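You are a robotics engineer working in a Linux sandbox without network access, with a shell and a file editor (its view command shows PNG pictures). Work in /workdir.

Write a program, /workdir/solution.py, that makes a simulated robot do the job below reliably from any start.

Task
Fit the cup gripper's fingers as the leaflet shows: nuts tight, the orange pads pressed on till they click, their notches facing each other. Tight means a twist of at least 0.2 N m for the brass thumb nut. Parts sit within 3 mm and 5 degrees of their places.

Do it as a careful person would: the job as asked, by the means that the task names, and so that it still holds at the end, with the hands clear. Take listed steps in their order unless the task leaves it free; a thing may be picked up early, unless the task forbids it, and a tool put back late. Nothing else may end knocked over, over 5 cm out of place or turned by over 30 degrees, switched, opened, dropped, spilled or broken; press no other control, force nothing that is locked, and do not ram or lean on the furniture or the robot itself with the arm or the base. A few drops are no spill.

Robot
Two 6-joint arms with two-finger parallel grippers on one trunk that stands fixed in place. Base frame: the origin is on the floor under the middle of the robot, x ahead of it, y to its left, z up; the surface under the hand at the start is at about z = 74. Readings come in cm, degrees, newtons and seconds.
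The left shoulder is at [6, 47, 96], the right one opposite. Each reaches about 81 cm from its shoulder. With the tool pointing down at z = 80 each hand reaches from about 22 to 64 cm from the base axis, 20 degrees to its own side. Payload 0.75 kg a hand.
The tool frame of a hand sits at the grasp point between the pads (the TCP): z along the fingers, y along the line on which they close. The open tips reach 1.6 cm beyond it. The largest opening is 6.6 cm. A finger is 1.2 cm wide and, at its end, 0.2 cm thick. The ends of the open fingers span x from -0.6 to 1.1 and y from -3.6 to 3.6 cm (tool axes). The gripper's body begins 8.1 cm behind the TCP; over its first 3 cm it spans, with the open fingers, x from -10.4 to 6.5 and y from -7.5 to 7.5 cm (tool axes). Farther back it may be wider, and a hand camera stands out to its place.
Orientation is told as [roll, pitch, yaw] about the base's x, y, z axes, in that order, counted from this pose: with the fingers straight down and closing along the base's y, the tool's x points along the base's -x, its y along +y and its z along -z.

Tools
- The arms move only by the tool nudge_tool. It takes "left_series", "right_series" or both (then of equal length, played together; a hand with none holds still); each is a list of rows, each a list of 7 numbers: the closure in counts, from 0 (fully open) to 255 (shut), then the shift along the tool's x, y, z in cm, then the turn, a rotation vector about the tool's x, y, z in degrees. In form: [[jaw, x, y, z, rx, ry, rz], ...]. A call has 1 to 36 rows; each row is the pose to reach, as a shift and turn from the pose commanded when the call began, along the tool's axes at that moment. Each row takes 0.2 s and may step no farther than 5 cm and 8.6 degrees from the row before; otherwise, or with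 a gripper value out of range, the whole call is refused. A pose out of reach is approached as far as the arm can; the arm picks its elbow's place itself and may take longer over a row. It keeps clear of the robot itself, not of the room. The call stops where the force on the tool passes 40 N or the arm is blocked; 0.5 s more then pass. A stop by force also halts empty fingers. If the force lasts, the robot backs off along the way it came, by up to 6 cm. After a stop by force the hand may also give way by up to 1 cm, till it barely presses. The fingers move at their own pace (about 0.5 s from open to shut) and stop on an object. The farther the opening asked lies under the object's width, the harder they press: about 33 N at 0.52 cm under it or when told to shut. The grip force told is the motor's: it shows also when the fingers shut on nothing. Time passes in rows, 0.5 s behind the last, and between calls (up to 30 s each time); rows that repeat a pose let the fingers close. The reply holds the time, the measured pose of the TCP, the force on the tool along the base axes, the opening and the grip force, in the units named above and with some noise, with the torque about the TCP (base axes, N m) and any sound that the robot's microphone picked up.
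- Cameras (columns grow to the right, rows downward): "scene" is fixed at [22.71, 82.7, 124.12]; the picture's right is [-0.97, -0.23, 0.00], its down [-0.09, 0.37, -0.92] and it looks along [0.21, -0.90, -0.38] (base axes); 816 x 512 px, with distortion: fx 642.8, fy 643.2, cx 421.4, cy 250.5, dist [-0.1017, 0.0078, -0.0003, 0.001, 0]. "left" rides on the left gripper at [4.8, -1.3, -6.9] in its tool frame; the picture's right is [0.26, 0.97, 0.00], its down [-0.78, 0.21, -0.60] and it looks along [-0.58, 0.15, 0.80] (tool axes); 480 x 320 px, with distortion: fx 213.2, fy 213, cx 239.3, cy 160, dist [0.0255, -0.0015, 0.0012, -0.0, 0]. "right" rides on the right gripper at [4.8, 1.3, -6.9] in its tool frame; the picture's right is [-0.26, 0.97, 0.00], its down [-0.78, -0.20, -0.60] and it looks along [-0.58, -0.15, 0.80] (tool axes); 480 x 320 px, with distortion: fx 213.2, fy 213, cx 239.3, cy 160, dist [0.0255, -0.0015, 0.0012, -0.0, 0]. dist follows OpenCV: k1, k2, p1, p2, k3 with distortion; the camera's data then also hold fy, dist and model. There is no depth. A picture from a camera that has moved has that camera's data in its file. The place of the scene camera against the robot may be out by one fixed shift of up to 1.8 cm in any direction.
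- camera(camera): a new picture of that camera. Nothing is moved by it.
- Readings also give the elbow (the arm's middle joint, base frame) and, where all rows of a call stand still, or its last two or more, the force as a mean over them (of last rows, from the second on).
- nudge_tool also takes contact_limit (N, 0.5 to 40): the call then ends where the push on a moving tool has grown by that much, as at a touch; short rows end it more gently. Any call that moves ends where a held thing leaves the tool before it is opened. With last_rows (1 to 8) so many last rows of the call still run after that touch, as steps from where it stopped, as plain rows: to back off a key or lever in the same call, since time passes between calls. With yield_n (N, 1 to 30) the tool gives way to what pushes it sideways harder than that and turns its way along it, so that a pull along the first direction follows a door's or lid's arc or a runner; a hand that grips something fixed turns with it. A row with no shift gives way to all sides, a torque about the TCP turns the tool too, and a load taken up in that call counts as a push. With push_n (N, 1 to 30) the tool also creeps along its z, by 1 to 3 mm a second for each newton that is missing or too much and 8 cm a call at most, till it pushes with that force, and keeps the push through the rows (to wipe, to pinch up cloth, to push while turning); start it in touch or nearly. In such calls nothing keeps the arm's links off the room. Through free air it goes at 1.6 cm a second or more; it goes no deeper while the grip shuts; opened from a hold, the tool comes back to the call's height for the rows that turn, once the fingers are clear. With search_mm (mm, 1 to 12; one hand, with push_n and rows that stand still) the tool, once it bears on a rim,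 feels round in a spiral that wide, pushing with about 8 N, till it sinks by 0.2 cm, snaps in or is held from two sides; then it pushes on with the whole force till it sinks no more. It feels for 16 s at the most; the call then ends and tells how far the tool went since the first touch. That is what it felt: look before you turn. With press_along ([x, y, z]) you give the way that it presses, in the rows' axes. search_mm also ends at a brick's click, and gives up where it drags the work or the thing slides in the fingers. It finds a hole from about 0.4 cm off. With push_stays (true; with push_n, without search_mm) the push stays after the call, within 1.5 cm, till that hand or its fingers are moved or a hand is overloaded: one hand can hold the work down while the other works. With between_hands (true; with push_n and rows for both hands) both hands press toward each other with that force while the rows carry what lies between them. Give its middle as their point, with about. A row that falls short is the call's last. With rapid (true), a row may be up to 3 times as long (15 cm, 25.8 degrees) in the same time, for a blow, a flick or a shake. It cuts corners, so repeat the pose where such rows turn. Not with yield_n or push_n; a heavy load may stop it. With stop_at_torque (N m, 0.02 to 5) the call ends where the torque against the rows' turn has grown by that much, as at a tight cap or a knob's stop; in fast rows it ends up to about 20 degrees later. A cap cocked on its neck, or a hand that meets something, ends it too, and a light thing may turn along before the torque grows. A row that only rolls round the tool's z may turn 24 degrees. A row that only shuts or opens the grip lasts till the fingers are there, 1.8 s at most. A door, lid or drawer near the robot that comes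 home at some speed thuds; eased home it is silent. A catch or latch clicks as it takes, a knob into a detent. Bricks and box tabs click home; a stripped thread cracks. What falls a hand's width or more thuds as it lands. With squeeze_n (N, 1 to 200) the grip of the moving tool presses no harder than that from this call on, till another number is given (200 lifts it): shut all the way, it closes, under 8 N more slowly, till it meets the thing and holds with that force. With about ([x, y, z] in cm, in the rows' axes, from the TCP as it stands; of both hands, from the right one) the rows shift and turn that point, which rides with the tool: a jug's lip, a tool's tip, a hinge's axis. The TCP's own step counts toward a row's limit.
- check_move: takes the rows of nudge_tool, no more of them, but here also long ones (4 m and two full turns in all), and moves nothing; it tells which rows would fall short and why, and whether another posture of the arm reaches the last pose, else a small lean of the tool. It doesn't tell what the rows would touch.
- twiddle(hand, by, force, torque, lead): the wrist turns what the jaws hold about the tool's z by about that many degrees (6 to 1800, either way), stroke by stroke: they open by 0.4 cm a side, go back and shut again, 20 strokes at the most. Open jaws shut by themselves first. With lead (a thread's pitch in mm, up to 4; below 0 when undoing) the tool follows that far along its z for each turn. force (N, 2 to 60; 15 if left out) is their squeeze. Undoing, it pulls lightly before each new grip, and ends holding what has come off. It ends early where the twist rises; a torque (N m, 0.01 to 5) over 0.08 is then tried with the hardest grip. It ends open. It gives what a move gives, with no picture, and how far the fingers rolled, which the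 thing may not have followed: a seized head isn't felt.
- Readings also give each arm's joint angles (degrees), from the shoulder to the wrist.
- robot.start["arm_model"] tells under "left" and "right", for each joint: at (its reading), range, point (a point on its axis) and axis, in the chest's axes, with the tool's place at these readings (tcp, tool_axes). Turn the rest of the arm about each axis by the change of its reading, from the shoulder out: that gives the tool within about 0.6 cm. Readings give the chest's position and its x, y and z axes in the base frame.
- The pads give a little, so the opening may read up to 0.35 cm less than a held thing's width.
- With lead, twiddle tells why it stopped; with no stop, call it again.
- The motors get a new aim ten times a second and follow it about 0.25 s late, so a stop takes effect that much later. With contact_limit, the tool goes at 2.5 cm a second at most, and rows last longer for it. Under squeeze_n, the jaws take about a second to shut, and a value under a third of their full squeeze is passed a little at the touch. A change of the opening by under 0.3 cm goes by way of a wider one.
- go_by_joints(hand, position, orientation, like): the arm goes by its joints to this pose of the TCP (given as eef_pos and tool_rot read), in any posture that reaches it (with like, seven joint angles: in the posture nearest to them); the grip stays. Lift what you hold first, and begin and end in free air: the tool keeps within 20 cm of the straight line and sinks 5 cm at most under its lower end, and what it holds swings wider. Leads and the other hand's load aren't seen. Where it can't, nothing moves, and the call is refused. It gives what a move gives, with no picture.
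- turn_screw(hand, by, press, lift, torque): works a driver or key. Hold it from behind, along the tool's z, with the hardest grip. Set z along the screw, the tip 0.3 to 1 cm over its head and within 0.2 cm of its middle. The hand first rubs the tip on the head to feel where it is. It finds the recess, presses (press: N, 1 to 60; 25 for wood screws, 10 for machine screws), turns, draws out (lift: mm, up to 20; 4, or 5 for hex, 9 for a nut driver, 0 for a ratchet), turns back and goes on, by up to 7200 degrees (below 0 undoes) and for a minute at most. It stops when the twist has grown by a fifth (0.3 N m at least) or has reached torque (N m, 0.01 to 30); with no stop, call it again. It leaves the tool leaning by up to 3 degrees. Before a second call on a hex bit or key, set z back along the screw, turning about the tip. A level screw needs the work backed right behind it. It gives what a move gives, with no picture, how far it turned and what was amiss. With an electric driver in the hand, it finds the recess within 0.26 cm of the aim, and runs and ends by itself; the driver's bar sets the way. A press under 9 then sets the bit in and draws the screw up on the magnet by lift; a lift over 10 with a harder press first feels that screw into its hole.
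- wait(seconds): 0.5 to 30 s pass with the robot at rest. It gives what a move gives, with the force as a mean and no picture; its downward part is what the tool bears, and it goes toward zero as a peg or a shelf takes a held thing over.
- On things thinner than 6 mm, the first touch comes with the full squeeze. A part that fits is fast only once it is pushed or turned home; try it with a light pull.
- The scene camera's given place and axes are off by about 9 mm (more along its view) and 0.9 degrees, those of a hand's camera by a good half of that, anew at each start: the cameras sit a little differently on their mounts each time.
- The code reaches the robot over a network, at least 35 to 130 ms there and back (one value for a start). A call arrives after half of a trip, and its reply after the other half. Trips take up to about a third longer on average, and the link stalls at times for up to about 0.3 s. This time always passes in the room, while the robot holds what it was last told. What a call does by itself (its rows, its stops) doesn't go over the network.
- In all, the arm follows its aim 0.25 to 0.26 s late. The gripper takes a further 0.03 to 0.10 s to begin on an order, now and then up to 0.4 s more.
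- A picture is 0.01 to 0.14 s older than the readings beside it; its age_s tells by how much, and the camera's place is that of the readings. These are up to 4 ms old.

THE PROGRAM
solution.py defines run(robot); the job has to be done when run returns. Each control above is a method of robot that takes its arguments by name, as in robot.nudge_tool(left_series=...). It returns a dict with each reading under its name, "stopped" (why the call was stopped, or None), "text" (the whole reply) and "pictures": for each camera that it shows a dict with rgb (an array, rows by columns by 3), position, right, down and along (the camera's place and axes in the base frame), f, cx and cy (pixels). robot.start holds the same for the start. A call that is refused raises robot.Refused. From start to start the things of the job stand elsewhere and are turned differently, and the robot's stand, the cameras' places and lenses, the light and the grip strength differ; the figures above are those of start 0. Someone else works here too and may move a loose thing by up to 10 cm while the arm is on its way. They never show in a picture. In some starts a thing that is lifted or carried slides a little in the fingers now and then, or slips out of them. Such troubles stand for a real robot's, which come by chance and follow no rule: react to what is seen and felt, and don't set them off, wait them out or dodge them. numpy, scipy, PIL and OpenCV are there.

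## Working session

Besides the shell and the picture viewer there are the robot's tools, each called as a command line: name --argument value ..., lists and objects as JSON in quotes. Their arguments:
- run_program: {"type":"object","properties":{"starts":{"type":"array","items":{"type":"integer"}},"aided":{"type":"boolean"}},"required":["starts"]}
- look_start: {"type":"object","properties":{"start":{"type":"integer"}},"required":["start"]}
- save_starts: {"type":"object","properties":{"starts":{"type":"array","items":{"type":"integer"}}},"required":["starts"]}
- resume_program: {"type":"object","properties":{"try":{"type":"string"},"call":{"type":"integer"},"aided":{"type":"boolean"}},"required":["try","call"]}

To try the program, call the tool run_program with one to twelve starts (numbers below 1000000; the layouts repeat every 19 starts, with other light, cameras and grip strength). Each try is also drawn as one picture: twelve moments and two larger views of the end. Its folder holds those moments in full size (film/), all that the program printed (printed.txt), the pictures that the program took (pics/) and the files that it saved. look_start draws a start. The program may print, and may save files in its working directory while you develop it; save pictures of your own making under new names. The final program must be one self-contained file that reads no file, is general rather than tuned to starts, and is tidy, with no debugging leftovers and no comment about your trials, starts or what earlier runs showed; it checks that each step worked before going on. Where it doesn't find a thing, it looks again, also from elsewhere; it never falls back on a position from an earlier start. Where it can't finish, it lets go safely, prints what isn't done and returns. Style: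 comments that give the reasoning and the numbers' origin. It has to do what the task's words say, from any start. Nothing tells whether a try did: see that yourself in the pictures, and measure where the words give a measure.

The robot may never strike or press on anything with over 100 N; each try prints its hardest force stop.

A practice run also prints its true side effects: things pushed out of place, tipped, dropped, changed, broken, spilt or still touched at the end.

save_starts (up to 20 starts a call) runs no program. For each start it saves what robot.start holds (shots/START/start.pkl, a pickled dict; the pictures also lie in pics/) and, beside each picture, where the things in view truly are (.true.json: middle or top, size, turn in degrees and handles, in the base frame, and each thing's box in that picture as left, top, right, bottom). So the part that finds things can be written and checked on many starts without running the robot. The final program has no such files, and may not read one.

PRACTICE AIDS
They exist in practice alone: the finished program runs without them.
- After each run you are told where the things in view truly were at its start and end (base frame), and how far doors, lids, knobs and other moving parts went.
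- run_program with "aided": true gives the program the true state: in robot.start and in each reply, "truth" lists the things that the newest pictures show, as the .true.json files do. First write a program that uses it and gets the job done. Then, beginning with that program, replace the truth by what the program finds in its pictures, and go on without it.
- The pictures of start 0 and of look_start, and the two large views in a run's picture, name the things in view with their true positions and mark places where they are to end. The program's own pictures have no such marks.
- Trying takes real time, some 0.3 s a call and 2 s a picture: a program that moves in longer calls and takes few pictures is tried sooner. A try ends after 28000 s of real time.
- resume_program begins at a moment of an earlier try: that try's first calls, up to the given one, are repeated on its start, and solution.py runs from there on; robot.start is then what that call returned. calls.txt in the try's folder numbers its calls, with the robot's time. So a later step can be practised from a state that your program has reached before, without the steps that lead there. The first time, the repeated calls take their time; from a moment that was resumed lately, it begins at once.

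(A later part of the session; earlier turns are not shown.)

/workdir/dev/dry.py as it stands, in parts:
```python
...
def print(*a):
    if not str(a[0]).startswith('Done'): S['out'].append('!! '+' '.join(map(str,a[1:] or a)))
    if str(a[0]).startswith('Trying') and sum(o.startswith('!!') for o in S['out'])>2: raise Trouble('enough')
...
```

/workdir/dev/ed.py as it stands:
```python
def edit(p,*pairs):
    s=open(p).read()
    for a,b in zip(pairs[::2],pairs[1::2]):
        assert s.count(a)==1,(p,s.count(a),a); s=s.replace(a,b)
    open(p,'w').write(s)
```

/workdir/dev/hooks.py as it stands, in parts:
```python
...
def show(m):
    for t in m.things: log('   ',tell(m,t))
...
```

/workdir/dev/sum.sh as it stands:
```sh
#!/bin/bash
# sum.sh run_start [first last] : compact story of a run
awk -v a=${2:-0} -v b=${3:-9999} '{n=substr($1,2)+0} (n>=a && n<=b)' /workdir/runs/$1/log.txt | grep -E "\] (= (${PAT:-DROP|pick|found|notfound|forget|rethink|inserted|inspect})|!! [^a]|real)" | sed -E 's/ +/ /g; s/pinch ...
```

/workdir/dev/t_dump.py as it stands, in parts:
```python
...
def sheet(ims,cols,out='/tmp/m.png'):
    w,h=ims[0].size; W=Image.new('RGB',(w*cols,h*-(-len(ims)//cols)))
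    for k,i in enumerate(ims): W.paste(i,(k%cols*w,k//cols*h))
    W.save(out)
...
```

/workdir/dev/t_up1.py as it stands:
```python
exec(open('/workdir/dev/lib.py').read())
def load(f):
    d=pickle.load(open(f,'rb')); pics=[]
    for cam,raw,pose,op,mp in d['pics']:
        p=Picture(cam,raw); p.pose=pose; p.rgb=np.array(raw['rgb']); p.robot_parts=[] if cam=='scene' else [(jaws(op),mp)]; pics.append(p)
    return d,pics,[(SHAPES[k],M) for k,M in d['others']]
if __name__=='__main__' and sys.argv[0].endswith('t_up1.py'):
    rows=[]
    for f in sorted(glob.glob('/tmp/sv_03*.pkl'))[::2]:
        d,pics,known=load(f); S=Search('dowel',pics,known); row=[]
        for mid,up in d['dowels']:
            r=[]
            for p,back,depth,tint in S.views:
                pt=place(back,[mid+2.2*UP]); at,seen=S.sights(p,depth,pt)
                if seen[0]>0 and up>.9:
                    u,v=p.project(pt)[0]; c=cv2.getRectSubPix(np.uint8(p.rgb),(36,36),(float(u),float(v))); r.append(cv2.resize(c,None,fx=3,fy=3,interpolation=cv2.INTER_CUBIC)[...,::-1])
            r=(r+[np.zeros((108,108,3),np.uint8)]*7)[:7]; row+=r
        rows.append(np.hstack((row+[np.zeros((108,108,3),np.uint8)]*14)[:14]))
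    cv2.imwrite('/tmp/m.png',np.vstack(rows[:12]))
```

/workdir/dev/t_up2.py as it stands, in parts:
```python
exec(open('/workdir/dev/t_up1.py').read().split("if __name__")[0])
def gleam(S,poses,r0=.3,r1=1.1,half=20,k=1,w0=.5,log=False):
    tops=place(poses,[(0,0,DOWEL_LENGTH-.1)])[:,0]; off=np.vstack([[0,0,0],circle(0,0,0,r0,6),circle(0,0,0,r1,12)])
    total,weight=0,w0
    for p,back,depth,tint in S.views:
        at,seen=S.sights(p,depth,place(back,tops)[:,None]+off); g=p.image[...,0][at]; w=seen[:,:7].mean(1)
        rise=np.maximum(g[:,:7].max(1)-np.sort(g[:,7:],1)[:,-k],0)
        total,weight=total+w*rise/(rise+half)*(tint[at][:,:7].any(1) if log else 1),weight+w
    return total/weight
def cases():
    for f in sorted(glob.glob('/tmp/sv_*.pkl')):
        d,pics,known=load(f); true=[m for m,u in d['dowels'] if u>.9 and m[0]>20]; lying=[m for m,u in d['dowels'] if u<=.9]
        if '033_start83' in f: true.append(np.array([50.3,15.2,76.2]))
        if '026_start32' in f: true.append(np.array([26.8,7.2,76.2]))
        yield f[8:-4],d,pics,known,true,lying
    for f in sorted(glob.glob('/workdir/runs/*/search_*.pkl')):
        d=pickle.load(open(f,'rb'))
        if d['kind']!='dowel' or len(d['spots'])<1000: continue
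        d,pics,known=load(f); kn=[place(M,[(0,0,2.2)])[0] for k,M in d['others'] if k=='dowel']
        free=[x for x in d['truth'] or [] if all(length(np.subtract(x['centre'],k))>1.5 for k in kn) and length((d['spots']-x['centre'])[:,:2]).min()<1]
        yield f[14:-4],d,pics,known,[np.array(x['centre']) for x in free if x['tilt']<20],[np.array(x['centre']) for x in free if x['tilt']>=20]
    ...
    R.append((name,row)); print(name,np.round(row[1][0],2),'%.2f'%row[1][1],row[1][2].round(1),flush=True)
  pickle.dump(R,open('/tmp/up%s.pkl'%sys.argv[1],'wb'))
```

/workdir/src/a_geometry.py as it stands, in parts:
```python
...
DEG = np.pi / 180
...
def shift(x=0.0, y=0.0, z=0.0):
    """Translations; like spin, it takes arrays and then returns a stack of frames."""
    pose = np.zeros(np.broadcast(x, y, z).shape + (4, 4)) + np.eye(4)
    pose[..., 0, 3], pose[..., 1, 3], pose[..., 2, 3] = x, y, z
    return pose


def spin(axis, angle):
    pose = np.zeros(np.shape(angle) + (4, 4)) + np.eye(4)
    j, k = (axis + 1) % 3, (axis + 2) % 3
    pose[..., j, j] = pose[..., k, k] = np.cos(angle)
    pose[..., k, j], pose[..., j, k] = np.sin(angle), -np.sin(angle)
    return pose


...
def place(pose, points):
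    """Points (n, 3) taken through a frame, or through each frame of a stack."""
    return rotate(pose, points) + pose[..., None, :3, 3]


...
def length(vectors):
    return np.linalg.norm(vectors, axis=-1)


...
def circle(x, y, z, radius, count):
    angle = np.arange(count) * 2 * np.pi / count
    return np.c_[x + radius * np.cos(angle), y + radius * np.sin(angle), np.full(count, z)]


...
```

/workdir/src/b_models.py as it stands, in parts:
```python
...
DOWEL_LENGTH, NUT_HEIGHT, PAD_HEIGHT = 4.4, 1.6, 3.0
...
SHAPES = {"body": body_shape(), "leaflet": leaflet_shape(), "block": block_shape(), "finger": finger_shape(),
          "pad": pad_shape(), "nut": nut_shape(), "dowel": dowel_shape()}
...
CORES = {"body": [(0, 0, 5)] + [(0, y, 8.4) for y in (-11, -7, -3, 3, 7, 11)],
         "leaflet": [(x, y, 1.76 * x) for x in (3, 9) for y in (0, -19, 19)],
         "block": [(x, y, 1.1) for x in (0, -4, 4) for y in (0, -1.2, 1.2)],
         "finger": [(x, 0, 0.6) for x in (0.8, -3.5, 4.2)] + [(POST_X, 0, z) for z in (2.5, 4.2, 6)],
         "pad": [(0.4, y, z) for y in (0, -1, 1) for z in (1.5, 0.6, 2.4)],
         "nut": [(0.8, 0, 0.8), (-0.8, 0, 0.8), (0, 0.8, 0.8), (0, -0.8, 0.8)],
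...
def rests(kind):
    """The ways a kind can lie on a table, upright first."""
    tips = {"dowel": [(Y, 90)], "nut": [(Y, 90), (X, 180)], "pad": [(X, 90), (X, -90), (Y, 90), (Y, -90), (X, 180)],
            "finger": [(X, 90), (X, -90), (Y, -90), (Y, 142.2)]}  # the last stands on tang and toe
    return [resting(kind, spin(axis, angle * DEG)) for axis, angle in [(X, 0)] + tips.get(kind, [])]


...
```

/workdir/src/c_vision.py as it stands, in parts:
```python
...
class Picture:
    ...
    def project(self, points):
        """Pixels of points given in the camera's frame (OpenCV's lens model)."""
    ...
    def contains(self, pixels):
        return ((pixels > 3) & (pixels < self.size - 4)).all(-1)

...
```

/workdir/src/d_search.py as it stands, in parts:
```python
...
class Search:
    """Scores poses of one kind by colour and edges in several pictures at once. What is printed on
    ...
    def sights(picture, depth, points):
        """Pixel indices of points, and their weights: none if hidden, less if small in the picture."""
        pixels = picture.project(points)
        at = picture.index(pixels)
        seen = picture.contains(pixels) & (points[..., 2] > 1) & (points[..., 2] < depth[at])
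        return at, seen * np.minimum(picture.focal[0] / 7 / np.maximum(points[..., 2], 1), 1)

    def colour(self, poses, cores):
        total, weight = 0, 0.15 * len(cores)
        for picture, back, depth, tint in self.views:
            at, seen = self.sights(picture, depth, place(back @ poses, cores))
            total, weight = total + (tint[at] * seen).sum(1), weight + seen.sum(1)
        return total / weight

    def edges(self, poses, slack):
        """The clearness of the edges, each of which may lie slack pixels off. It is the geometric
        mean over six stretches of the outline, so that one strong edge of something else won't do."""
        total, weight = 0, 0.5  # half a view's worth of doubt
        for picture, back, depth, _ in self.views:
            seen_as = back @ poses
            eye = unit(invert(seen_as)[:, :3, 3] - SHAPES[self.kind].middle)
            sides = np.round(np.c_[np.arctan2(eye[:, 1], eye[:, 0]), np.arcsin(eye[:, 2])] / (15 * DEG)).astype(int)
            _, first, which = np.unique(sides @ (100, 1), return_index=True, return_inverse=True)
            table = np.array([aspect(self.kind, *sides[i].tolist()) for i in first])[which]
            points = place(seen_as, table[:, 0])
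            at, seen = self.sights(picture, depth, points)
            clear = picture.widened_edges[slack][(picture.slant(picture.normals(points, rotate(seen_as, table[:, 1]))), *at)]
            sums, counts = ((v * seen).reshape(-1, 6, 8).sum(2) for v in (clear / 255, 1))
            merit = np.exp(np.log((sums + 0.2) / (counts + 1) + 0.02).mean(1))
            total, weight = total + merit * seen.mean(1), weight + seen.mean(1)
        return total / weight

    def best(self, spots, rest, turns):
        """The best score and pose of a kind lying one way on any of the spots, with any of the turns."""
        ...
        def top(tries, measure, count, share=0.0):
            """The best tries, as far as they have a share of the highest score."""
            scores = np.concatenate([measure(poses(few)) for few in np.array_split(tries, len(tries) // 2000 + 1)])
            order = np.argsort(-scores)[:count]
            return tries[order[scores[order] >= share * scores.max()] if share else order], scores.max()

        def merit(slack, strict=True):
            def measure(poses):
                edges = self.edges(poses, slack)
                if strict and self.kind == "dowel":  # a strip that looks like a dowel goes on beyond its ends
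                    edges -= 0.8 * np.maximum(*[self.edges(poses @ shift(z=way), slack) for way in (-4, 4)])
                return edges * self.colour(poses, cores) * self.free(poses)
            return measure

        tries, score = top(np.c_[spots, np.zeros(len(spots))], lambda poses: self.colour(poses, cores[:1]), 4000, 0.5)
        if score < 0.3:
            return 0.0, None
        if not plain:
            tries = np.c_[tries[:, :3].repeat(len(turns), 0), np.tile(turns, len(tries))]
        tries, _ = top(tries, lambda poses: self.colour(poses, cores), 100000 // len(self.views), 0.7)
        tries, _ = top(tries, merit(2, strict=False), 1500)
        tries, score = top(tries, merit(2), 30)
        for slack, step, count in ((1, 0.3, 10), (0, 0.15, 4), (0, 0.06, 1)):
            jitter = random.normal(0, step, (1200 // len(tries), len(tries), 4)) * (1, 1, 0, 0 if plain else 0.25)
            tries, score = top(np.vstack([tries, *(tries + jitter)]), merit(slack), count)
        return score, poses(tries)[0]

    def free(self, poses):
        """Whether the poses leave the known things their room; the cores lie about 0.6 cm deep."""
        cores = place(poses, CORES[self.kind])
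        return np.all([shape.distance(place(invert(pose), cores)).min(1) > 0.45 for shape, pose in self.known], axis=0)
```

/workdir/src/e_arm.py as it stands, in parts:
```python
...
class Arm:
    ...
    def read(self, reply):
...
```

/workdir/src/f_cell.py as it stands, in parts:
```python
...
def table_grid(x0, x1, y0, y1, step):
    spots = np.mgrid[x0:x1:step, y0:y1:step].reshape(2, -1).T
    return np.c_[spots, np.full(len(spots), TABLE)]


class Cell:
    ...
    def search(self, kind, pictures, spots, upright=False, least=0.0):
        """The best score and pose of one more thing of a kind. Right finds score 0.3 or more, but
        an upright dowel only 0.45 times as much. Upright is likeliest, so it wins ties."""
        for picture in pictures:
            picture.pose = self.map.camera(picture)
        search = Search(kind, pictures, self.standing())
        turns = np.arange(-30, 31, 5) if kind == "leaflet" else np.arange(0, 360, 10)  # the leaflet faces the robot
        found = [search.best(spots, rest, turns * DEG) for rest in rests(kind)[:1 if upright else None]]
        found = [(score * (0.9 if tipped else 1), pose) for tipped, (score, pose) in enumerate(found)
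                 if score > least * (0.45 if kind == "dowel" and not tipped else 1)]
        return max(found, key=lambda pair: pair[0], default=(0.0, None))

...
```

```bash
cd /workdir; cat > /tmp/a.py <<'E'
import pickle,numpy as np
R=pickle.load(open('/tmp/up0.pkl','rb'))+pickle.load(open('/tmp/up1.pkl','rb'))
for n,r in sorted(R,key=lambda x:x[0]):
    t,f,where=r[0]
    if min(t,default=1)<.62 or f>.46: print(n,np.round(t,2),'%.2f'%f,where.round(1))
E
python3 /tmp/a.py
```

```text
026_start20/search_066 [] 0.55 [53.1  0.  74. ]
026_start25/search_064 [] 0.53 [58.5 -8.  74. ]
026_start25/search_089 [] 0.51 [58.5 -8.  74. ]
026_start35 [0.61 0.64] 0.43 [ 57.3 -10.3  74. ]
026_start37/search_054 [] 0.47 [51.1 -0.7 74.6]
027_start54 [0.6  0.83] 0.27 [59.8  9.8 74.6]
027_start55 [0.61 0.7 ] 0.42 [40.9 -9.4 74.6]
028_start44 [0.46 0.82] 0.24 [59.5 11.2 74. ]
028_start47 [0.76 0.82] 0.47 [ 54.9 -10.8  74. ]
028_start50 [0.82] 0.48 [41.4 -0.7 74.6]
028_start52 [0.56 0.77] 0.48 [ 51.8 -10.4  74.6]
030_start61 [0.39 0.73] 0.40 [46.5  5.7 74.6]
030_start72 [0.71 0.47] 0.36 [54.1  8.  74. ]
032_start74 [0.66 0.66] 0.50 [ 48.  -17.8  74. ]
032_start80 [0.01 0.78] 0.33 [52.1 -5.2 74. ]
032_start82 [0.81 0.74] 0.59 [50.9 -0.4 74.6]
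033_start83/search_059 [0.68] 0.48 [58.  -7.8 74. ]
033_start83/search_153 [0.75] 0.47 [59.  -4.6 74. ]
033_start84/search_065 [] 0.48 [41.9 -2.5 74. ]
033_start87 [0.7 0.6] 0.43 [46.4 -8.5 74.6]
033_start87/search_239 [] 0.48 [ 54.4 -21.1  74. ]
033_start89/search_060 [] 0.48 [45.2  9.4 83.9]
033_start90 [0.6  0.77] 0.26 [ 60.  -15.9  74. ]
033_start91/search_263 [0.38] 0.32 [ 52.4 -15.7  74. ]
033_start91/search_272 [0.35] 0.32 [ 52.4 -15.7  74. ]
033_start91/search_318 [] 0.53 [46.4  1.3 74.6]
```

```bash
cd /workdir; cat > dev/t_up3.py <<'E'
exec(open('/workdir/dev/t_up2.py').read().split("if __name__")[0])
R=[]; rnd=np.random.default_rng(0)
for i,(name,d,pics,known,true,lying) in enumerate(cases()):
    if i%2!=int(sys.argv[1]): continue
    S=Search('dowel',pics,known); sp=d['spots']; P=shift(*sp.T); fr=S.free(P)
    g=gleam(S,P); e=S.edges(P,2); c=S.colour(P,CORES['dowel'])
    dist=np.array([length((sp-t)[:,:2]) for t in true+lying]+[np.full(len(P),99)])
    far=(dist>np.array([2.]*len(true)+[3.5]*len(lying)+[1])[:,None]).all(0)
    def feats(mask,n):
        idx=np.flatnonzero(mask&fr); idx=np.unique(np.concatenate([idx[np.argsort(-s[idx])[:n]] for s in (g,e*c,g*e)]))
        q=sp[idx].repeat(25,0); q[:,:2]+=rnd.uniform(-.3,.3,(len(q),2)); Q=shift(*q.T)
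        e0=S.edges(Q,0); b=np.maximum(*[S.edges(Q@shift(z=w),0) for w in(-4,4)])
        return np.c_[gleam(S,Q),gleam(S,Q,r1=.9),e0,b,S.colour(Q,CORES['dowel']),S.edges(Q,1),q]*S.free(Q)[:,None]
    R.append((name,[feats(dd<1.3,4) for dd in dist[:len(true)]],feats(far,30)))
pickle.dump(R,open('/tmp/up%s.pkl'%sys.argv[1],'wb'))
E
(python3 dev/t_up3.py 0 & python3 dev/t_up3.py 1; wait)
cat > /tmp/a.py <<'E'
import pickle,numpy as np
R=pickle.load(open('/tmp/up0.pkl','rb'))+pickle.load(open('/tmp/up1.pkl','rb'))
for ex in ['(e-.8*b)*c','g','g9','e','e*g','e*g9','(e-.8*b)*g','(e-.8*b)*(g+c)','e*(g+c)','(e-.8*b)*c+.4*g','(e-.8*b)*c+.2*g','(e-.8*b)*c+.4*g9','(e-.8*b)*c+.4*g*g','(e-.8*b)+.4*g','(e-.8*b)+g','(e-.8*b)*(c+2*g)','(e-.8*b)*np.maximum(c,g)','(e-.8*b+.3*g)*np.maximum(c,g)','(e-.8*b+.5*g)*np.maximum(c,g)']:
    def sc(F): g,g9,e,b,c,e1=F.T[:6]; return eval(ex).max()
    t=np.array([sc(x) for n,T,F in R for x in T]); f=np.array([sc(F) for n,T,F in R]); ratio=np.array([sc(x)/max(sc(F),1e-3) for n,T,F in R for x in T])
    print('%-32s'%ex,'true',np.percentile(t,[0,2,5,50]).round(2),'false',np.percentile(f,[50,90,97,100]).round(2),'ratio',np.percentile(ratio,[0,2,5,50]).round(2),(ratio<1).sum(),len(ratio))
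E
python3 /tmp/a.py
```

```text
Traceback (most recent call last):
Traceback (most recent call last):
  File "/workdir/dev/t_up3.py", line 1, in <module>
    exec(open('/workdir/dev/t_up2.py').read().split("if __name__")[0])
    ~~~~^^^^^^^^^^^^^^^^^^^^^^^^^^^^^^^^^^^^^^^^^^^^^^^^^^^^^^^^^^^^^^
  File "<string>", line 1
    exec(open('/workdir/dev/t_up1.py').read().split("
                                                    ^
SyntaxError: unterminated string literal (detected at line 1)
  File "/workdir/dev/t_up3.py", line 1, in <module>
    exec(open('/workdir/dev/t_up2.py').read().split("if __name__")[0])
    ~~~~^^^^^^^^^^^^^^^^^^^^^^^^^^^^^^^^^^^^^^^^^^^^^^^^^^^^^^^^^^^^^^
  File "<string>", line 1
    exec(open('/workdir/dev/t_up1.py').read().split("
                                                    ^
SyntaxError: unterminated string literal (detected at line 1)
Traceback (most recent call last):
  File "/tmp/a.py", line 5, in <module>
    t=np.array([sc(x) for n,T,F in R for x in T]); f=np.array([sc(F) for n,T,F in R]); ratio=np.array([sc(x)/max(sc(F),1e-3) for n,T,F in R for x in T])
                          ^^^^^
ValueError: not enough values to unpack (expected 3, got 2)
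```

```bash
cd /workdir; sed -i '1s/.*/exec(open("\/workdir\/dev\/t_up2.py").read())/' dev/t_up3.py; (python3 dev/t_up3.py 0 & python3 dev/t_up3.py 1; wait); python3 /tmp/a.py
```

```text
(e-.8*b)*c                       true [0.1  0.13 0.14 0.21] false [0.1  0.14 0.17 0.2 ] ratio [0.8  1.01 1.1  1.98] 3 111
g                                true [0.01 0.42 0.58 0.79] false [0.42 0.51 0.54 0.65] ratio [0.03 1.07 1.24 1.92] 2 111
g9                               true [0.01 0.42 0.62 0.79] false [0.39 0.5  0.52 0.61] ratio [0.02 1.11 1.3  2.  ] 2 111
e                                true [0.22 0.24 0.26 0.32] false [0.21 0.26 0.28 0.32] ratio [0.89 1.04 1.09 1.48] 2 111
e*g                              true [0.   0.12 0.14 0.24] false [0.05 0.07 0.08 0.09] ratio [0.02 2.42 2.58 4.43] 1 111
e*g9                             true [0.   0.12 0.14 0.24] false [0.05 0.06 0.08 0.09] ratio [0.01 2.47 3.05 4.96] 1 111
(e-.8*b)*g                       true [0.   0.07 0.09 0.16] false [0.02 0.04 0.05 0.06] ratio [0.02 3.51 3.84 8.68] 1 111
(e-.8*b)*(g+c)                   true [0.17 0.21 0.25 0.37] false [0.11 0.17 0.19 0.2 ] ratio [1.43 1.5  1.77 3.34] 0 111
e*(g+c)                          true [0.26 0.35 0.37 0.53] false [0.22 0.27 0.3  0.32] ratio [1.14 1.42 1.7  2.37] 0 111
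(e-.8*b)*c+.4*g                  true [0.21 0.33 0.38 0.51] false [0.2  0.24 0.28 0.3 ] ratio [1.13 1.7  1.89 2.56] 0 111
(e-.8*b)*c+.2*g                  true [0.21 0.23 0.26 0.35] false [0.13 0.18 0.2  0.22] ratio [1.39 1.62 1.84 2.73] 0 111
(e-.8*b)*c+.4*g9                 true [0.21 0.34 0.39 0.51] false [0.19 0.23 0.28 0.3 ] ratio [1.17 1.78 2.03 2.75] 0 111
(e-.8*b)*c+.4*g*g                true [0.2  0.23 0.29 0.43] false [0.12 0.16 0.2  0.2 ] ratio [1.55 1.83 2.24 3.68] 0 111
(e-.8*b)+.4*g                    true [0.3  0.37 0.4  0.52] false [0.21 0.25 0.29 0.31] ratio [1.51 1.74 1.89 2.58] 0 111
(e-.8*b)+g                       true [0.3  0.61 0.75 0.99] false [0.45 0.53 0.56 0.67] ratio [0.76 1.41 1.57 2.22] 1 111
(e-.8*b)*(c+2*g)                 true [0.21 0.27 0.35 0.53] false [0.13 0.19 0.22 0.26] ratio [1.29 2.06 2.27 4.3 ] 0 111
(e-.8*b)*np.maximum(c,g)         true [0.1  0.13 0.14 0.21] false [0.1  0.14 0.17 0.2 ] ratio [0.8  1.01 1.1  2.03] 3 111
(e-.8*b+.3*g)*np.maximum(c,g)    true [0.21 0.26 0.29 0.41] false [0.16 0.19 0.22 0.25] ratio [1.35 1.82 1.93 2.63] 0 111
(e-.8*b+.5*g)*np.maximum(c,g)    true [0.21 0.32 0.41 0.55] false [0.22 0.27 0.31 0.32] ratio [0.97 1.7  1.8  2.51] 1 111
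```

```bash
cd /workdir; cp -r src dev/old/src_033; cat > /tmp/e.py <<'E'
exec(open('/workdir/dev/ed.py').read())
edit('/workdir/src/d_search.py',
'''    def edges(self, poses, slack):
''','''    def gleam(self, poses):
        """How much brighter than all round it a standing dowel's top is; 20 grey levels give a half.
        Its chamfer always catches the light, while its sides mirror the table and hardly show."""
        tops, total, weight = place(poses, [(0, 0, DOWEL_LENGTH - 0.1)]), 0, 0.5
        rings = np.vstack([circle(0, 0, 0, 0.3, 6), circle(0, 0, 0, 0.9, 12)])
        for picture, back, depth, _ in self.views:
            at, seen = self.sights(picture, depth, place(back, tops) + rings)
            grey, seen = picture.image[..., 0][at], seen[:, :6].mean(1)
            rise = np.maximum(grey[:, :6].max(1) - grey[:, 6:].max(1), 0)
            total, weight = total + seen * rise / (rise + 20), weight + seen
        return total / weight

    def edges(self, poses, slack):
''',
'''        def merit(slack, strict=True):
''','''        def looks(poses, cores):
            return self.colour(poses, cores) + (1.5 * self.gleam(poses) if plain and self.kind == "dowel" else 0)

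        def merit(slack, strict=True):
''',
'edges * self.colour(poses, cores) * self.free(poses)','edges * looks(poses, cores) * self.free(poses)',
'''lambda poses: self.colour(poses, cores[:1]), 4000, 0.5)''','''lambda poses: looks(poses, cores[:1]), 4000, 0.3 if plain else 0.5)''',
'''        tries, _ = top(tries, lambda poses: self.colour(poses, cores), 100000''','''            tries, _ = top(tries, lambda poses: looks(poses, cores), 100000''')
edit('/workdir/src/f_cell.py',
'''Right finds score 0.3 or more, but
        an upright dowel only 0.45 times as much. Upright is likeliest, so it wins ties."""''','''Right finds mostly score 0.3 or more.
        Upright is likeliest, so it wins ties."""''',
'''enumerate(found)
                 if score > least * (0.45 if kind == "dowel" and not tipped else 1)]''','''enumerate(found) if score > least]''')
E
python3 /tmp/e.py
cat > dev/t_up4.py <<'E'
exec(open('/workdir/dev/t_up1.py').read().split("if __name__")[0])
fs=sorted(glob.glob('/tmp/sv_*.pkl'))+[f for f in sorted(glob.glob('/workdir/runs/*/search_*.pkl')) if pickle.load(open(f,'rb'))['kind']=='dowel']
for f in fs[int(sys.argv[1])::2]:
    d,pics,known=load(f); t0=time.process_time()
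    if 'dowels' in d: true=[(m,u>.9) for m,u in d['dowels'] if m[0]>20]+[(np.array(m),True) for k,m in (('033_start83',[50.3,15.2,76.2]),('026_start32',[26.8,7.2,76.2])) if k in f]
    else:
        kn=[place(M,[(0,0,2.2)])[0] for k,M in d['others'] if k=='dowel']
        true=[(np.array(x['centre']),x['tilt']<20) for x in d['truth'] or [] if all(length(np.subtract(x['centre'],k))>1.5 for k in kn) and length((d['spots']-x['centre'])[:,:2]).min()<1]
    out=[]
    for i in range(max(len(true),1)):
        S=Search('dowel',pics,known); r=[S.best(d['spots'],rest,np.arange(0,360,10)*DEG) for rest in rests('dowel')]
        tag=lambda M,u: '-' if M is None else 'T' if any(length(place(M,[(0,0,2.2)])[0]-m)<1.5 and uu==u for m,uu in true) else 'x'
        out.append('U%.2f%s L%.2f%s'%(r[0][0],tag(r[0][1],True),r[1][0]*.9,tag(r[1][1],False)))
        b=r[0] if r[0][0]>=.9*r[1][0] else r[1]
        if b[1] is not None: known=known+[(SHAPES['dowel'],b[1])]
    print(f.replace('/workdir/runs/','').replace('/tmp/sv_','')[:-4].replace('start','').replace('search_',''),''.join('UL'[not u] for m,u in true) or '.',' ; '.join(out),'%.0fs'%(time.process_time()-t0),flush=True)
E
(python3 dev/t_up4.py 0 > /tmp/u0.txt 2>&1 & python3 dev/t_up4.py 1 > /tmp/u1.txt 2>&1; wait); sort /tmp/u0.txt /tmp/u1.txt | paste - - - | cut -c1-200
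```

```text
Still running in the background as job /tmp/bash_jobs.1000/53d8c0238c27 (pid 20344).
```

```bash
cd /workdir; wc -l /tmp/u0.txt /tmp/u1.txt; W=170 dev/sum.sh 033_start86; W=170 dev/sum.sh 033_start83 | tail -40
```

```text
  56 /tmp/u0.txt
  63 /tmp/u1.txt
 119 total
34 pick left dowel [37.7 18.4 76.2] [0. 0. 0.] TRUE [37.9, 18.0, 76.2] -31.0 0 cost 1.3  1.2 lean 30 SEAT
46 DROP dowel left [43.8 12.6 86.3] [1.2 -12. 48.4] TRUE [43.9, 12.2, 86.4] 12.0 12
48!!  dropped on purpose
48 forget dowel left [43.8 12.6 86.3] [1.2 -12. 48.4]
70 found dowel [45.4 5.7 74.5] [179.7 90. -123.4] TRUE [45.2, 5.3, 74.6] 164.0 90
70 pick left dowel [45.4 5.7 74.5] [179.7 90. -123.4] TRUE [45.2, 5.3, 74.6] 164.0 90 cost -0.3  1.2 lean 39 skew 4 st
83 forget dowel [45.7 6.9 76.1] [0. -0. -0.] TRUE [45.2, 5.3, 74.6] 164.0 90
83!!  something may have been moved
104 found dowel [57.9 4.8 74.5] [-1.5 90. 176.5] TRUE [57.7, 4.5, 74.6] -92.0 90
104 pick left dowel [45.8 5.3 74.5] [31.6 90. 106.2] TRUE [45.2, 5.3, 74.6] 164.0 90 cost 7.5  1.2 lean 37 SEAT
134 inserted dowel [50.5 -0.5 84.6] [-0. 0.1 -14.4] TRUE [50.3, -0.8, 84.6] 83.0 180 [0.0 0.0 0.0]
134!!  no dowel can be brought to its place
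134!!  no dowel can be brought to its place
134!!  no dowel can be brought to its place
134!!  no dowel can be brought to its place
134!!  no dowel can be brought to its place
134!!  no dowel can be brought to its place
134!!  no dowel can be brought to its place
134!!  no dowel can be brought to its place
134!!  no dowel can be brought to its place
134!! Giving up, since no dowel can be brought to its place
136!! Not done: 1 of the dowels, 2 of the fingers, 2 of the nuts, 2 of the pads
136real 1420 s cpu 397 s mem 264
346!!  something may have been moved
346 pick left finger [44.8 4.4 77.9] [0.3 0.1 86.8] TRUE [45.4, 3.7, 78.0] 86.0 0 cost 2.3  1.4 lean 22 SEAT
357!!  something may have been moved
357 pick left finger [44.9 4.4 77.9] [0.2 0.1 86.9] TRUE [45.4, 3.7, 78.0] 86.0 0 cost 2.1  1.4 lean 30 SEAT
366!!  something may have been moved
366 pick left finger [44.9 4.4 77.9] [0.2 0. 87. ] TRUE [45.4, 3.7, 78.0] 86.0 0 cost 3.1  1.4 lean 30 SEAT
397 inserted finger [54.8 11.6 87.9] [-0.2 -0.2 91.9] TRUE [55.3, 10.8, 88.0] 91.0 0 [0.0 0.0 0.8]
397 pick right nut [47.7 -7.7 74.7] [-0.5 -0.4 0. ] TRUE [47.9, -8.5, 74.8] -122.0 0 cost 1.8  2.6 lean 22 SEAT
412 forget nut [47.6 -7.7 74.7] [-0.5 -0.4 0. ]
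412!!  something may have been moved
439 found nut [53.0 -12.6 74.7] [0. -0. -0.] TRUE [53.1, -13.5, 74.8] -144.0 0
439 pick right nut [53.0 -12.6 74.7] [0. -0. -0.] TRUE [53.1, -13.5, 74.8] -144.0 0 cost 2.3  2.6 lean 23 SEAT
452 DROP nut right [52.9 -11.9 91.2] [-1.5 4.5 -169.1] TRUE [53.0, -12.7, 91.3] -146.0 5
454!!  dropped on purpose
454 forget nut right [52.9 -11.9 91.2] [-1.5 4.5 -169.1]
494 notfound nut [([39.6, -8.9, 74.8], 178.0, 0), ([69.7, 1.8, 75.3], 83.0, 90)]
494 pick right nut [39.4 -8.3 74.7] [-0. 0.2 -0. ] TRUE [39.6, -8.9, 74.8] 178.0 0 cost 2.2  2.6 lean 22 SEAT
520 inserted nut [55.1 -7.1 86.7] [-0. -0. -163.9] TRUE [55.3, -8.0, 86.7] -141.0 0 [0.0 0.8 0.0]
554 notfound nut [([55.3, -8.0, 86.7], -141.0, 0), ([69.7, 1.8, 75.3], 83.0, 90)]
606 notfound nut [([55.3, -8.0, 86.7], -141.0, 0), ([69.7, 1.8, 75.3], 83.0, 90)]
606!!  no nut is to be found
639 notfound nut [([55.3, -8.0, 86.7], -141.0, 0), ([69.7, 1.8, 75.3], 83.0, 90)]
639!!  no nut is to be found
675 notfound nut [([55.3, -8.0, 86.7], -141.0, 0), ([69.7, 1.8, 75.3], 83.0, 90)]
675!!  no nut is to be found
716 notfound nut [([55.3, -8.0, 86.7], -141.0, 0), ([69.7, 1.8, 75.3], 83.0, 90)]
716!!  no nut is to be found
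750 notfound nut [([55.3, -8.0, 86.7], -141.0, 0), ([69.7, 1.8, 75.3], 83.0, 90)]
750!!  no nut is to be found
784 notfound nut [([55.3, -8.0, 86.7], -141.0, 0), ([69.7, 1.8, 75.3], 83.0, 90)]
784!!  no nut is to be found
818 notfound nut [([55.3, -8.0, 86.7], -141.0, 0), ([69.7, 1.8, 75.3], 83.0, 90)]
818!!  no nut is to be found
852 notfound nut [([55.3, -8.0, 86.7], -141.0, 0), ([69.7, 1.8, 75.3], 83.0, 90)]
852!!  no nut is to be found
886 notfound nut [([55.3, -8.0, 86.7], -141.0, 0), ([69.7, 1.8, 75.3], 83.0, 90)]
886!!  no nut is to be found
886!! Giving up, since no nut is to be found
887!! Not done: 1 of the nuts, 2 of the pads
887real 1931 s cpu 356 s mem 268
```

```bash
sleep 30; cat /tmp/bash_jobs.1000/53d8c0238c27/rc; sort /tmp/u0.txt /tmp/u1.txt | paste - - - | cut -c1-200
```

```text
0
026_20 UU U0.52T L0.12x ; U0.43T L0.12x 19s	026_20/066 L U0.14x L0.43T 5s	026_20/073 L U0.12x L0.46T 1s
026_22 UU U0.58T L0.16x ; U0.51T L0.16x 18s	026_22/099 L U0.14x L0.44T 4s	026_22/102 L U0.40x L0.32T 0s
026_24 UU U0.53T L0.15x ; U0.44T L0.15x 19s	026_25 UU U0.41T L0.15x ; U0.40T L0.15x 19s	026_25/064 . U0.12x L0.15x 5s
026_25/070 . U0.14x L0.13x 1s	026_25/089 . U0.12x L0.16x 4s	026_25/093 . U0.18x L0.16x 1s
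026_28 UU U0.62T L0.12x ; U0.40T L0.12x 15s	026_28/060 L U0.13x L0.13x 4s	026_28/068 . U0.15x L0.14x 2s
026_32 UU U0.57T L0.13x ; U0.49T L0.13x 17s	026_32/536 . U0.24x L0.14x 3s	026_32/544 . U0.11x L0.17x 2s
026_32/562 . U0.25x L0.15x 3s	026_32/570 . U0.12x L0.21x 3s	026_32/581 . U0.24x L0.10x 3s
026_32/590 . U0.23x L0.14x 2s	026_32/629 LU U0.34T L0.11x ; U0.19x L0.11x 20s	026_32/638 . U0.08x L0.10x 2s
026_32/655 LU U0.34T L0.11x ; U0.14x L0.11x 20s	026_32/665 U U0.46T L0.04x 1s	026_35 UU U0.37T L0.11x ; U0.28T L0.11x 17s
026_35/063 . U0.14x L0.15x 4s	026_35/070 . U0.09x L0.14x 2s	026_37 UU U0.61T L0.13x ; U0.56T L0.13x 17s
026_37/054 L U0.14x L0.41T 2s	026_37/064 L U0.13x L0.40T 2s	027_43 UU U0.68T L0.15x ; U0.51T L0.15x 15s
027_43/061 U U0.44T L0.14x 3s	027_43/069 U U0.49T L0.06x 1s	027_48 UU U0.45T L0.12x ; U0.44T L0.12x 15s
027_54 UU U0.38T L0.13x ; U0.35T L0.13x 15s	027_55 UU U0.51T L0.14x ; U0.45T L0.14x 17s	028_39 UU U0.57T L0.12x ; U0.38T L0.12x 13s
028_41 UU U0.63T L0.13x ; U0.63T L0.13x 16s	028_44 UU U0.55T L0.15x ; U0.53T L0.15x 17s	028_47 UU U0.66T L0.14x ; U0.53T L0.14x 17s
028_50 LU U0.38T L0.36T ; U0.10x L0.35T 19s	028_51 UU U0.49T L0.18x ; U0.46T L0.18x 17s	028_52 UU U0.57T L0.12x ; U0.49T L0.12x 16s
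028_56 UU U0.60T L0.15x ; U0.58T L0.15x 18s	029_41 UU U0.63T L0.13x ; U0.59T L0.13x 15s	029_47 UU U0.61T L0.15x ; U0.56T L0.15x 15s
029_51 UU U0.47T L0.13x ; U0.45T L0.13x 16s	030_57 UU U0.49T L0.13x ; U0.48T L0.13x 19s	030_59 LU U0.51T L0.35T ; U0.13x L0.35T 17s
030_60 UU U0.56T L0.13x ; U0.46T L0.13x 17s	030_61 UU U0.46T L0.14x ; U0.41T L0.14x 14s	030_64 UU U0.51T L0.14x ; U0.34T L0.14x 17s
030_65 UU U0.47T L0.14x ; U0.44T L0.14x 20s	030_67 UU U0.54T L0.15x ; U0.47T L0.15x 16s	030_68 UU U0.66T L0.13x ; U0.38T L0.13x 16s
030_68/070 L U0.16x L0.43T 1s	030_68/079 L U0.02x L0.37T 2s	030_72 UU U0.49T L0.15x ; U0.30T L0.16x 17s
030_73 UU U0.48T L0.13x ; U0.42T L0.13x 15s	032_1008 UU U0.51T L0.12x ; U0.43T L0.12x 15s	032_74 UU U0.58T L0.12x ; U0.45T L0.12x 13s
032_75 UU U0.58T L0.12x ; U0.46T L0.12x 13s	032_76 UU U0.50T L0.14x ; U0.42T L0.14x 15s	032_77 UU U0.46T L0.12x ; U0.35T L0.12x 10s
032_78 LU U0.49T L0.30T ; U0.21x L0.30T 12s	032_79 UU U0.69T L0.15x ; U0.47T L0.15x 12s	032_80 UU U0.45T L0.15x ; U0.23T L0.15x 12s
032_81 UU U0.64T L0.13x ; U0.51T L0.13x 14s	032_82 UU U0.56T L0.15x ; U0.49T L0.15x 11s	033_83 UU U0.61T L0.12x ; U0.54T L0.12x 13s
033_83/059 U U0.48T L0.06x 9s	033_83/070 U U0.35T L0.10x 2s	033_83/153 U U0.72T L0.17x 4s
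033_83/163 U U0.62T L0.15x 2s	033_84 UU U0.49T L0.14x ; U0.40T L0.14x 17s	033_84/065 L U0.12x L0.45T 3s
033_84/074 L U0.06x L0.36T 2s	033_85 UU U0.61T L0.17x ; U0.52T L0.17x 14s	033_86 UU U0.34T L0.14x ; U0.29T L0.14x 14s
033_86/059 L U0.20x L0.16x 2s	033_86/066 L U0.25x L0.20T 2s	033_86/096 L U0.23x L0.38T 3s
033_86/099 L U0.05x L0.27T 0s	033_87 UU U0.59T L0.12x ; U0.42T L0.12x 18s	033_87/063 . U0.10x L0.16x 3s
033_87/071 . U0.12x L0.11x 3s	033_87/081 . U0.11x L0.12x 3s	033_87/089 . U0.01x L0.07x 2s
033_87/111 L U0.11x L0.11x 11s	033_87/122 . U0.12x L0.12x 2s	033_87/140 L U0.11x L0.10x 9s
033_87/149 . U0.14x L0.12x 2s	033_87/214 . U0.15x L0.13x 3s	033_87/222 . U0.16x L0.16x 2s
033_87/239 . U0.16x L0.11x 3s	033_87/250 . U0.09x L0.12x 2s	033_88 LU U0.50T L0.33T ; U0.11x L0.33T 16s
033_88/099 L U0.13x L0.36T 3s	033_88/107 L U0.12x L0.29T 2s	033_89 UU U0.42T L0.12x ; U0.39T L0.12x 13s
033_89/060 L U0.12x L0.48T 3s	033_89/066 L U0.03x L0.40T 1s	033_90 UU U0.52T L0.13x ; U0.50T L0.12x 16s
033_90/069 L U0.09x L0.41T 4s	033_90/075 L U0.06x L0.37T 1s	033_91 UU U0.49T L0.14x ; U0.45T L0.11x 14s
033_91/057 U U0.37T L0.10x 3s	033_91/081 U U0.35T L0.09x 12s	033_91/090 . U0.13x L0.12x 1s
033_91/106 U U0.38T L0.09x 9s	033_91/109 U U0.37T L0.09x 9s	033_91/117 . U0.10x L0.17x 2s
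033_91/167 L U0.07x L0.34T 5s	033_91/174 L U0.19x L0.36T 1s	033_91/189 . U0.23x L0.15x 3s
033_91/198 . U0.15x L0.13x 2s	033_91/215 . U0.21x L0.14x 3s	033_91/221 . U0.13x L0.13x 1s
033_91/234 . U0.24x L0.09x 3s	033_91/242 . U0.12x L0.14x 1s	033_91/263 U U0.33T L0.12x 11s
033_91/272 U U0.34T L0.12x 10s	033_91/278 . U0.19x L0.14x 2s	033_91/318 L U0.10x L0.41T 3s
033_91/328 L U0.12x L0.39T 1s		
```

```bash
cd /workdir; cat > /tmp/e.py <<'E'
exec(open('/workdir/dev/ed.py').read())
edit('/workdir/src/d_search.py','''        tops, total, weight = place(poses, [(0, 0, DOWEL_LENGTH - 0.1)]), 0, 0.5
        rings = np.vstack([circle(0, 0, 0, 0.3, 6), circle(0, 0, 0, 0.9, 12)])
''','''        tops = place(poses, [(0, 0, DOWEL_LENGTH - 0.1)])
        rings = np.vstack([circle(0, 0, 0, 0.3, 6), circle(0, 0, 0, 0.9, 12)])
        total, weight = 0, 1.5  # in a single view, any glint would do
''')
E
python3 /tmp/e.py; cat > /tmp/a.py <<'E'
exec(open('/workdir/dev/t_up1.py').read().split("if __name__")[0])
d,pics,known=load('/workdir/runs/033_start87/search_111.pkl'); S=Search('dowel',pics,known); r=[]
for p,back,depth,tint in S.views:
    pt=place(back,[(49.3,19.2,74.6)]); at,seen=S.sights(p,depth,pt); u,v=p.project(pt)[0]
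    if p.contains(np.array([u,v])):
        c=cv2.resize(cv2.getRectSubPix(np.uint8(p.rgb),(100,100),(float(u),float(v))),None,fx=3,fy=3,interpolation=cv2.INTER_CUBIC)[...,::-1].copy(); cv2.putText(c,'%.2f'%seen[0],(3,14),0,.5,(255,255,255)); r.append(c)
sheet(r,5,'/tmp/m.png')
sp=d['spots']; sp=sp[length((sp-(49.3,19.2,0))[:,:2])<1.5]; print(S.best(sp,rests('dowel')[1],np.arange(0,360,10)*DEG))
E
python3 /tmp/a.py
```

```text
(np.float64(0.44450254564324915), array([[ 0.  , -0.92,  0.38, 48.44],
       [ 0.  ,  0.38,  0.92, 16.96],
       [-1.  ,  0.  ,  0.  , 74.59],
       [ 0.  ,  0.  ,  0.  ,  1.  ]]))
```

View /tmp/m.png

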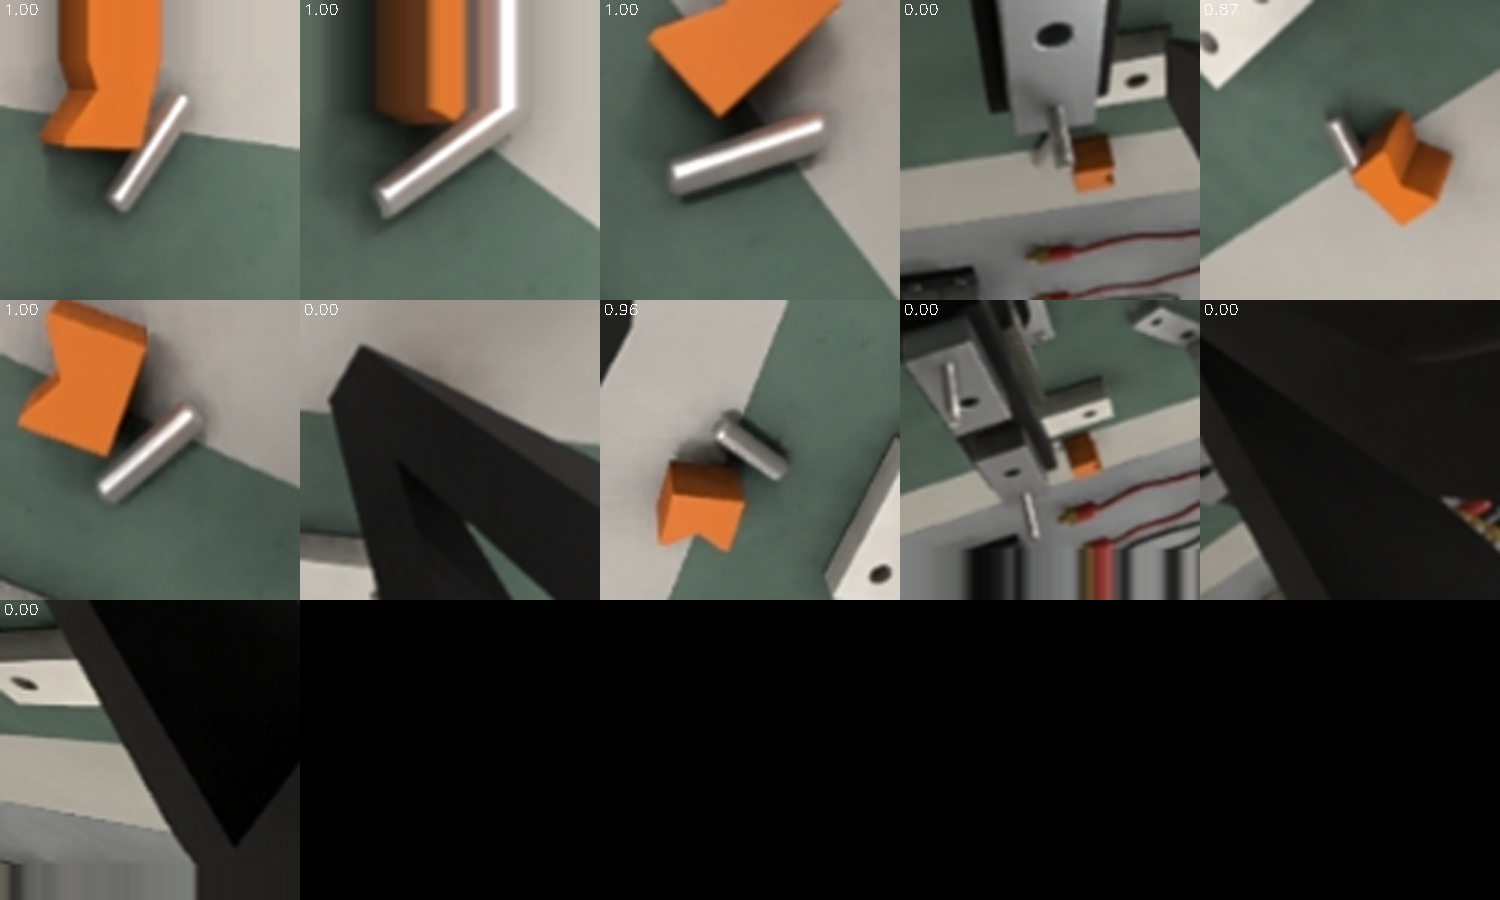

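```bash
cd /workdir; cat > dev/t_up5.py <<'E'
# rank of the true pose in the colour stages when the whole table is searched
exec(open('/workdir/dev/t_up1.py').read().split("if __name__")[0])
def grid(d):
    B=[M for k,M in d['others'] if k=='body'][0]; x,y=B[:2,3]; sp=table_grid(x-24.5,x+22,y-44,y+44,.5)
    return sp[np.min([length(sp-s) for s in ((6,47,96),(6,-47,96))],0)<79]
for f in sorted(glob.glob('/workdir/runs/*/search_*.pkl')):
    d=pickle.load(open(f,'rb'))
    if d['kind'] not in('dowel','finger') or len(d['spots'])<5000: continue
    print(f[14:],d['kind'],len(d['pics']),len(d['spots']),[(x['centre'],x['tilt']) for x in d['truth']])
d,pics,known=load('/workdir/runs/033_start87/search_111.pkl'); rest=rests('dowel')[1]; cores=CORES['dowel']
T=shift(49.3,19.2,74)@spin(Z,67*DEG)@rest
ims=[]
for size,thr in((0,0),(25,100),(15,100),(11,100),(15,140)):
    S=Search('dowel',pics,known)
    if size: S.views=[(p,b,dp,t&(cv2.dilate(p.edges.max(0),np.ones((size,size)))>thr)) for p,b,dp,t in S.views]
    sp=d['spots']; c1=S.colour(shift(*sp.T)@rest,cores[:1]); near=length((sp-(49.3,19.2,0))[:,:2])<.6; top=sp[np.argsort(-c1)[:4000]]; top=top[np.sort(-c1)[:4000]<-.5*c1.max()]
    P=(shift(*top.T)[:,None]@spin(Z,np.arange(0,360,10)*DEG)@rest).reshape(-1,4,4); c2=np.concatenate([S.colour(x,cores) for x in np.array_split(P,50)])
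    t2=S.colour(T[None],cores)[0]; print(size,thr,'stage1 true %.2f rank %d of %d'%(c1[near].max(),(c1>c1[near].max()).sum(),len(top)),'stage2 true %.2f rank %d'%(t2,(c2>t2).sum()))
    ims+=[np.uint8(np.where(S.views[i][3][...,None],S.views[i][0].rgb[...,::-1]*.5+(0,0,127),S.views[i][0].rgb[...,::-1])) for i in(5,7,9)]
sheet(ims[:9],3,'/tmp/m.png')
E
python3 dev/t_up5.py
```

```text
026_start24/search_206.pkl finger 14 16890 [([55.3, -4.2, 88.0], 0), ([68.2, -9.1, 78.8], 90)]
026_start24/search_234.pkl finger 14 16763 [([55.3, -4.2, 88.0], 0), ([68.2, -9.1, 78.8], 90)]
026_start24/search_275.pkl finger 15 17063 [([55.3, -4.2, 88.0], 0), ([68.2, -9.1, 78.8], 90)]
026_start32/search_629.pkl dowel 15 16717 [([52.8, 8.2, 74.6], 90), ([26.0, 7.0, 76.2], 0)]
026_start32/search_655.pkl dowel 15 16578 [([52.8, 8.2, 74.6], 90), ([26.0, 7.0, 76.2], 0)]
033_start83/search_059.pkl dowel 11 14798 [([50.6, 14.7, 76.2], 0), ([40.3, 1.8, 76.2], 0)]
033_start87/search_111.pkl dowel 15 14697 [([59.4, -6.8, 76.2], 0), ([49.2, 19.1, 74.6], 90)]
033_start87/search_140.pkl dowel 15 14496 [([59.4, -6.8, 76.2], 0), ([49.2, 19.1, 74.6], 90)]
033_start89/search_207.pkl finger 16 14835 [([40.6, -32.9, 78.0], 0), ([29.2, -4.0, 78.0], 0)]
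033_start91/search_081.pkl dowel 15 15023 [([30.9, 23.7, 76.2], 0), ([45.4, -5.1, 77.0], 0)]
033_start91/search_106.pkl dowel 15 14823 [([30.9, 23.7, 76.2], 0), ([45.4, -5.1, 77.0], 0)]
033_start91/search_109.pkl dowel 15 14621 [([30.9, 23.7, 76.2], 0), ([45.4, -5.1, 77.0], 0)]
033_start91/search_263.pkl dowel 15 14920 [([30.9, 23.7, 76.2], 0), ([42.6, -4.8, 74.6], 90)]
033_start91/search_272.pkl dowel 15 14720 [([30.9, 23.7, 76.2], 0), ([42.6, -4.8, 74.6], 90)]
0 0 stage1 true 0.98 rank 507 of 4000 stage2 true 0.97 rank 33092
25 100 stage1 true 0.98 rank 288 of 4000 stage2 true 0.97 rank 3974
15 100 stage1 true 0.98 rank 214 of 3958 stage2 true 0.97 rank 2326
11 100 stage1 true 0.98 rank 172 of 3382 stage2 true 0.97 rank 1632
15 140 stage1 true 0.98 rank 210 of 3906 stage2 true 0.97 rank 2274
```

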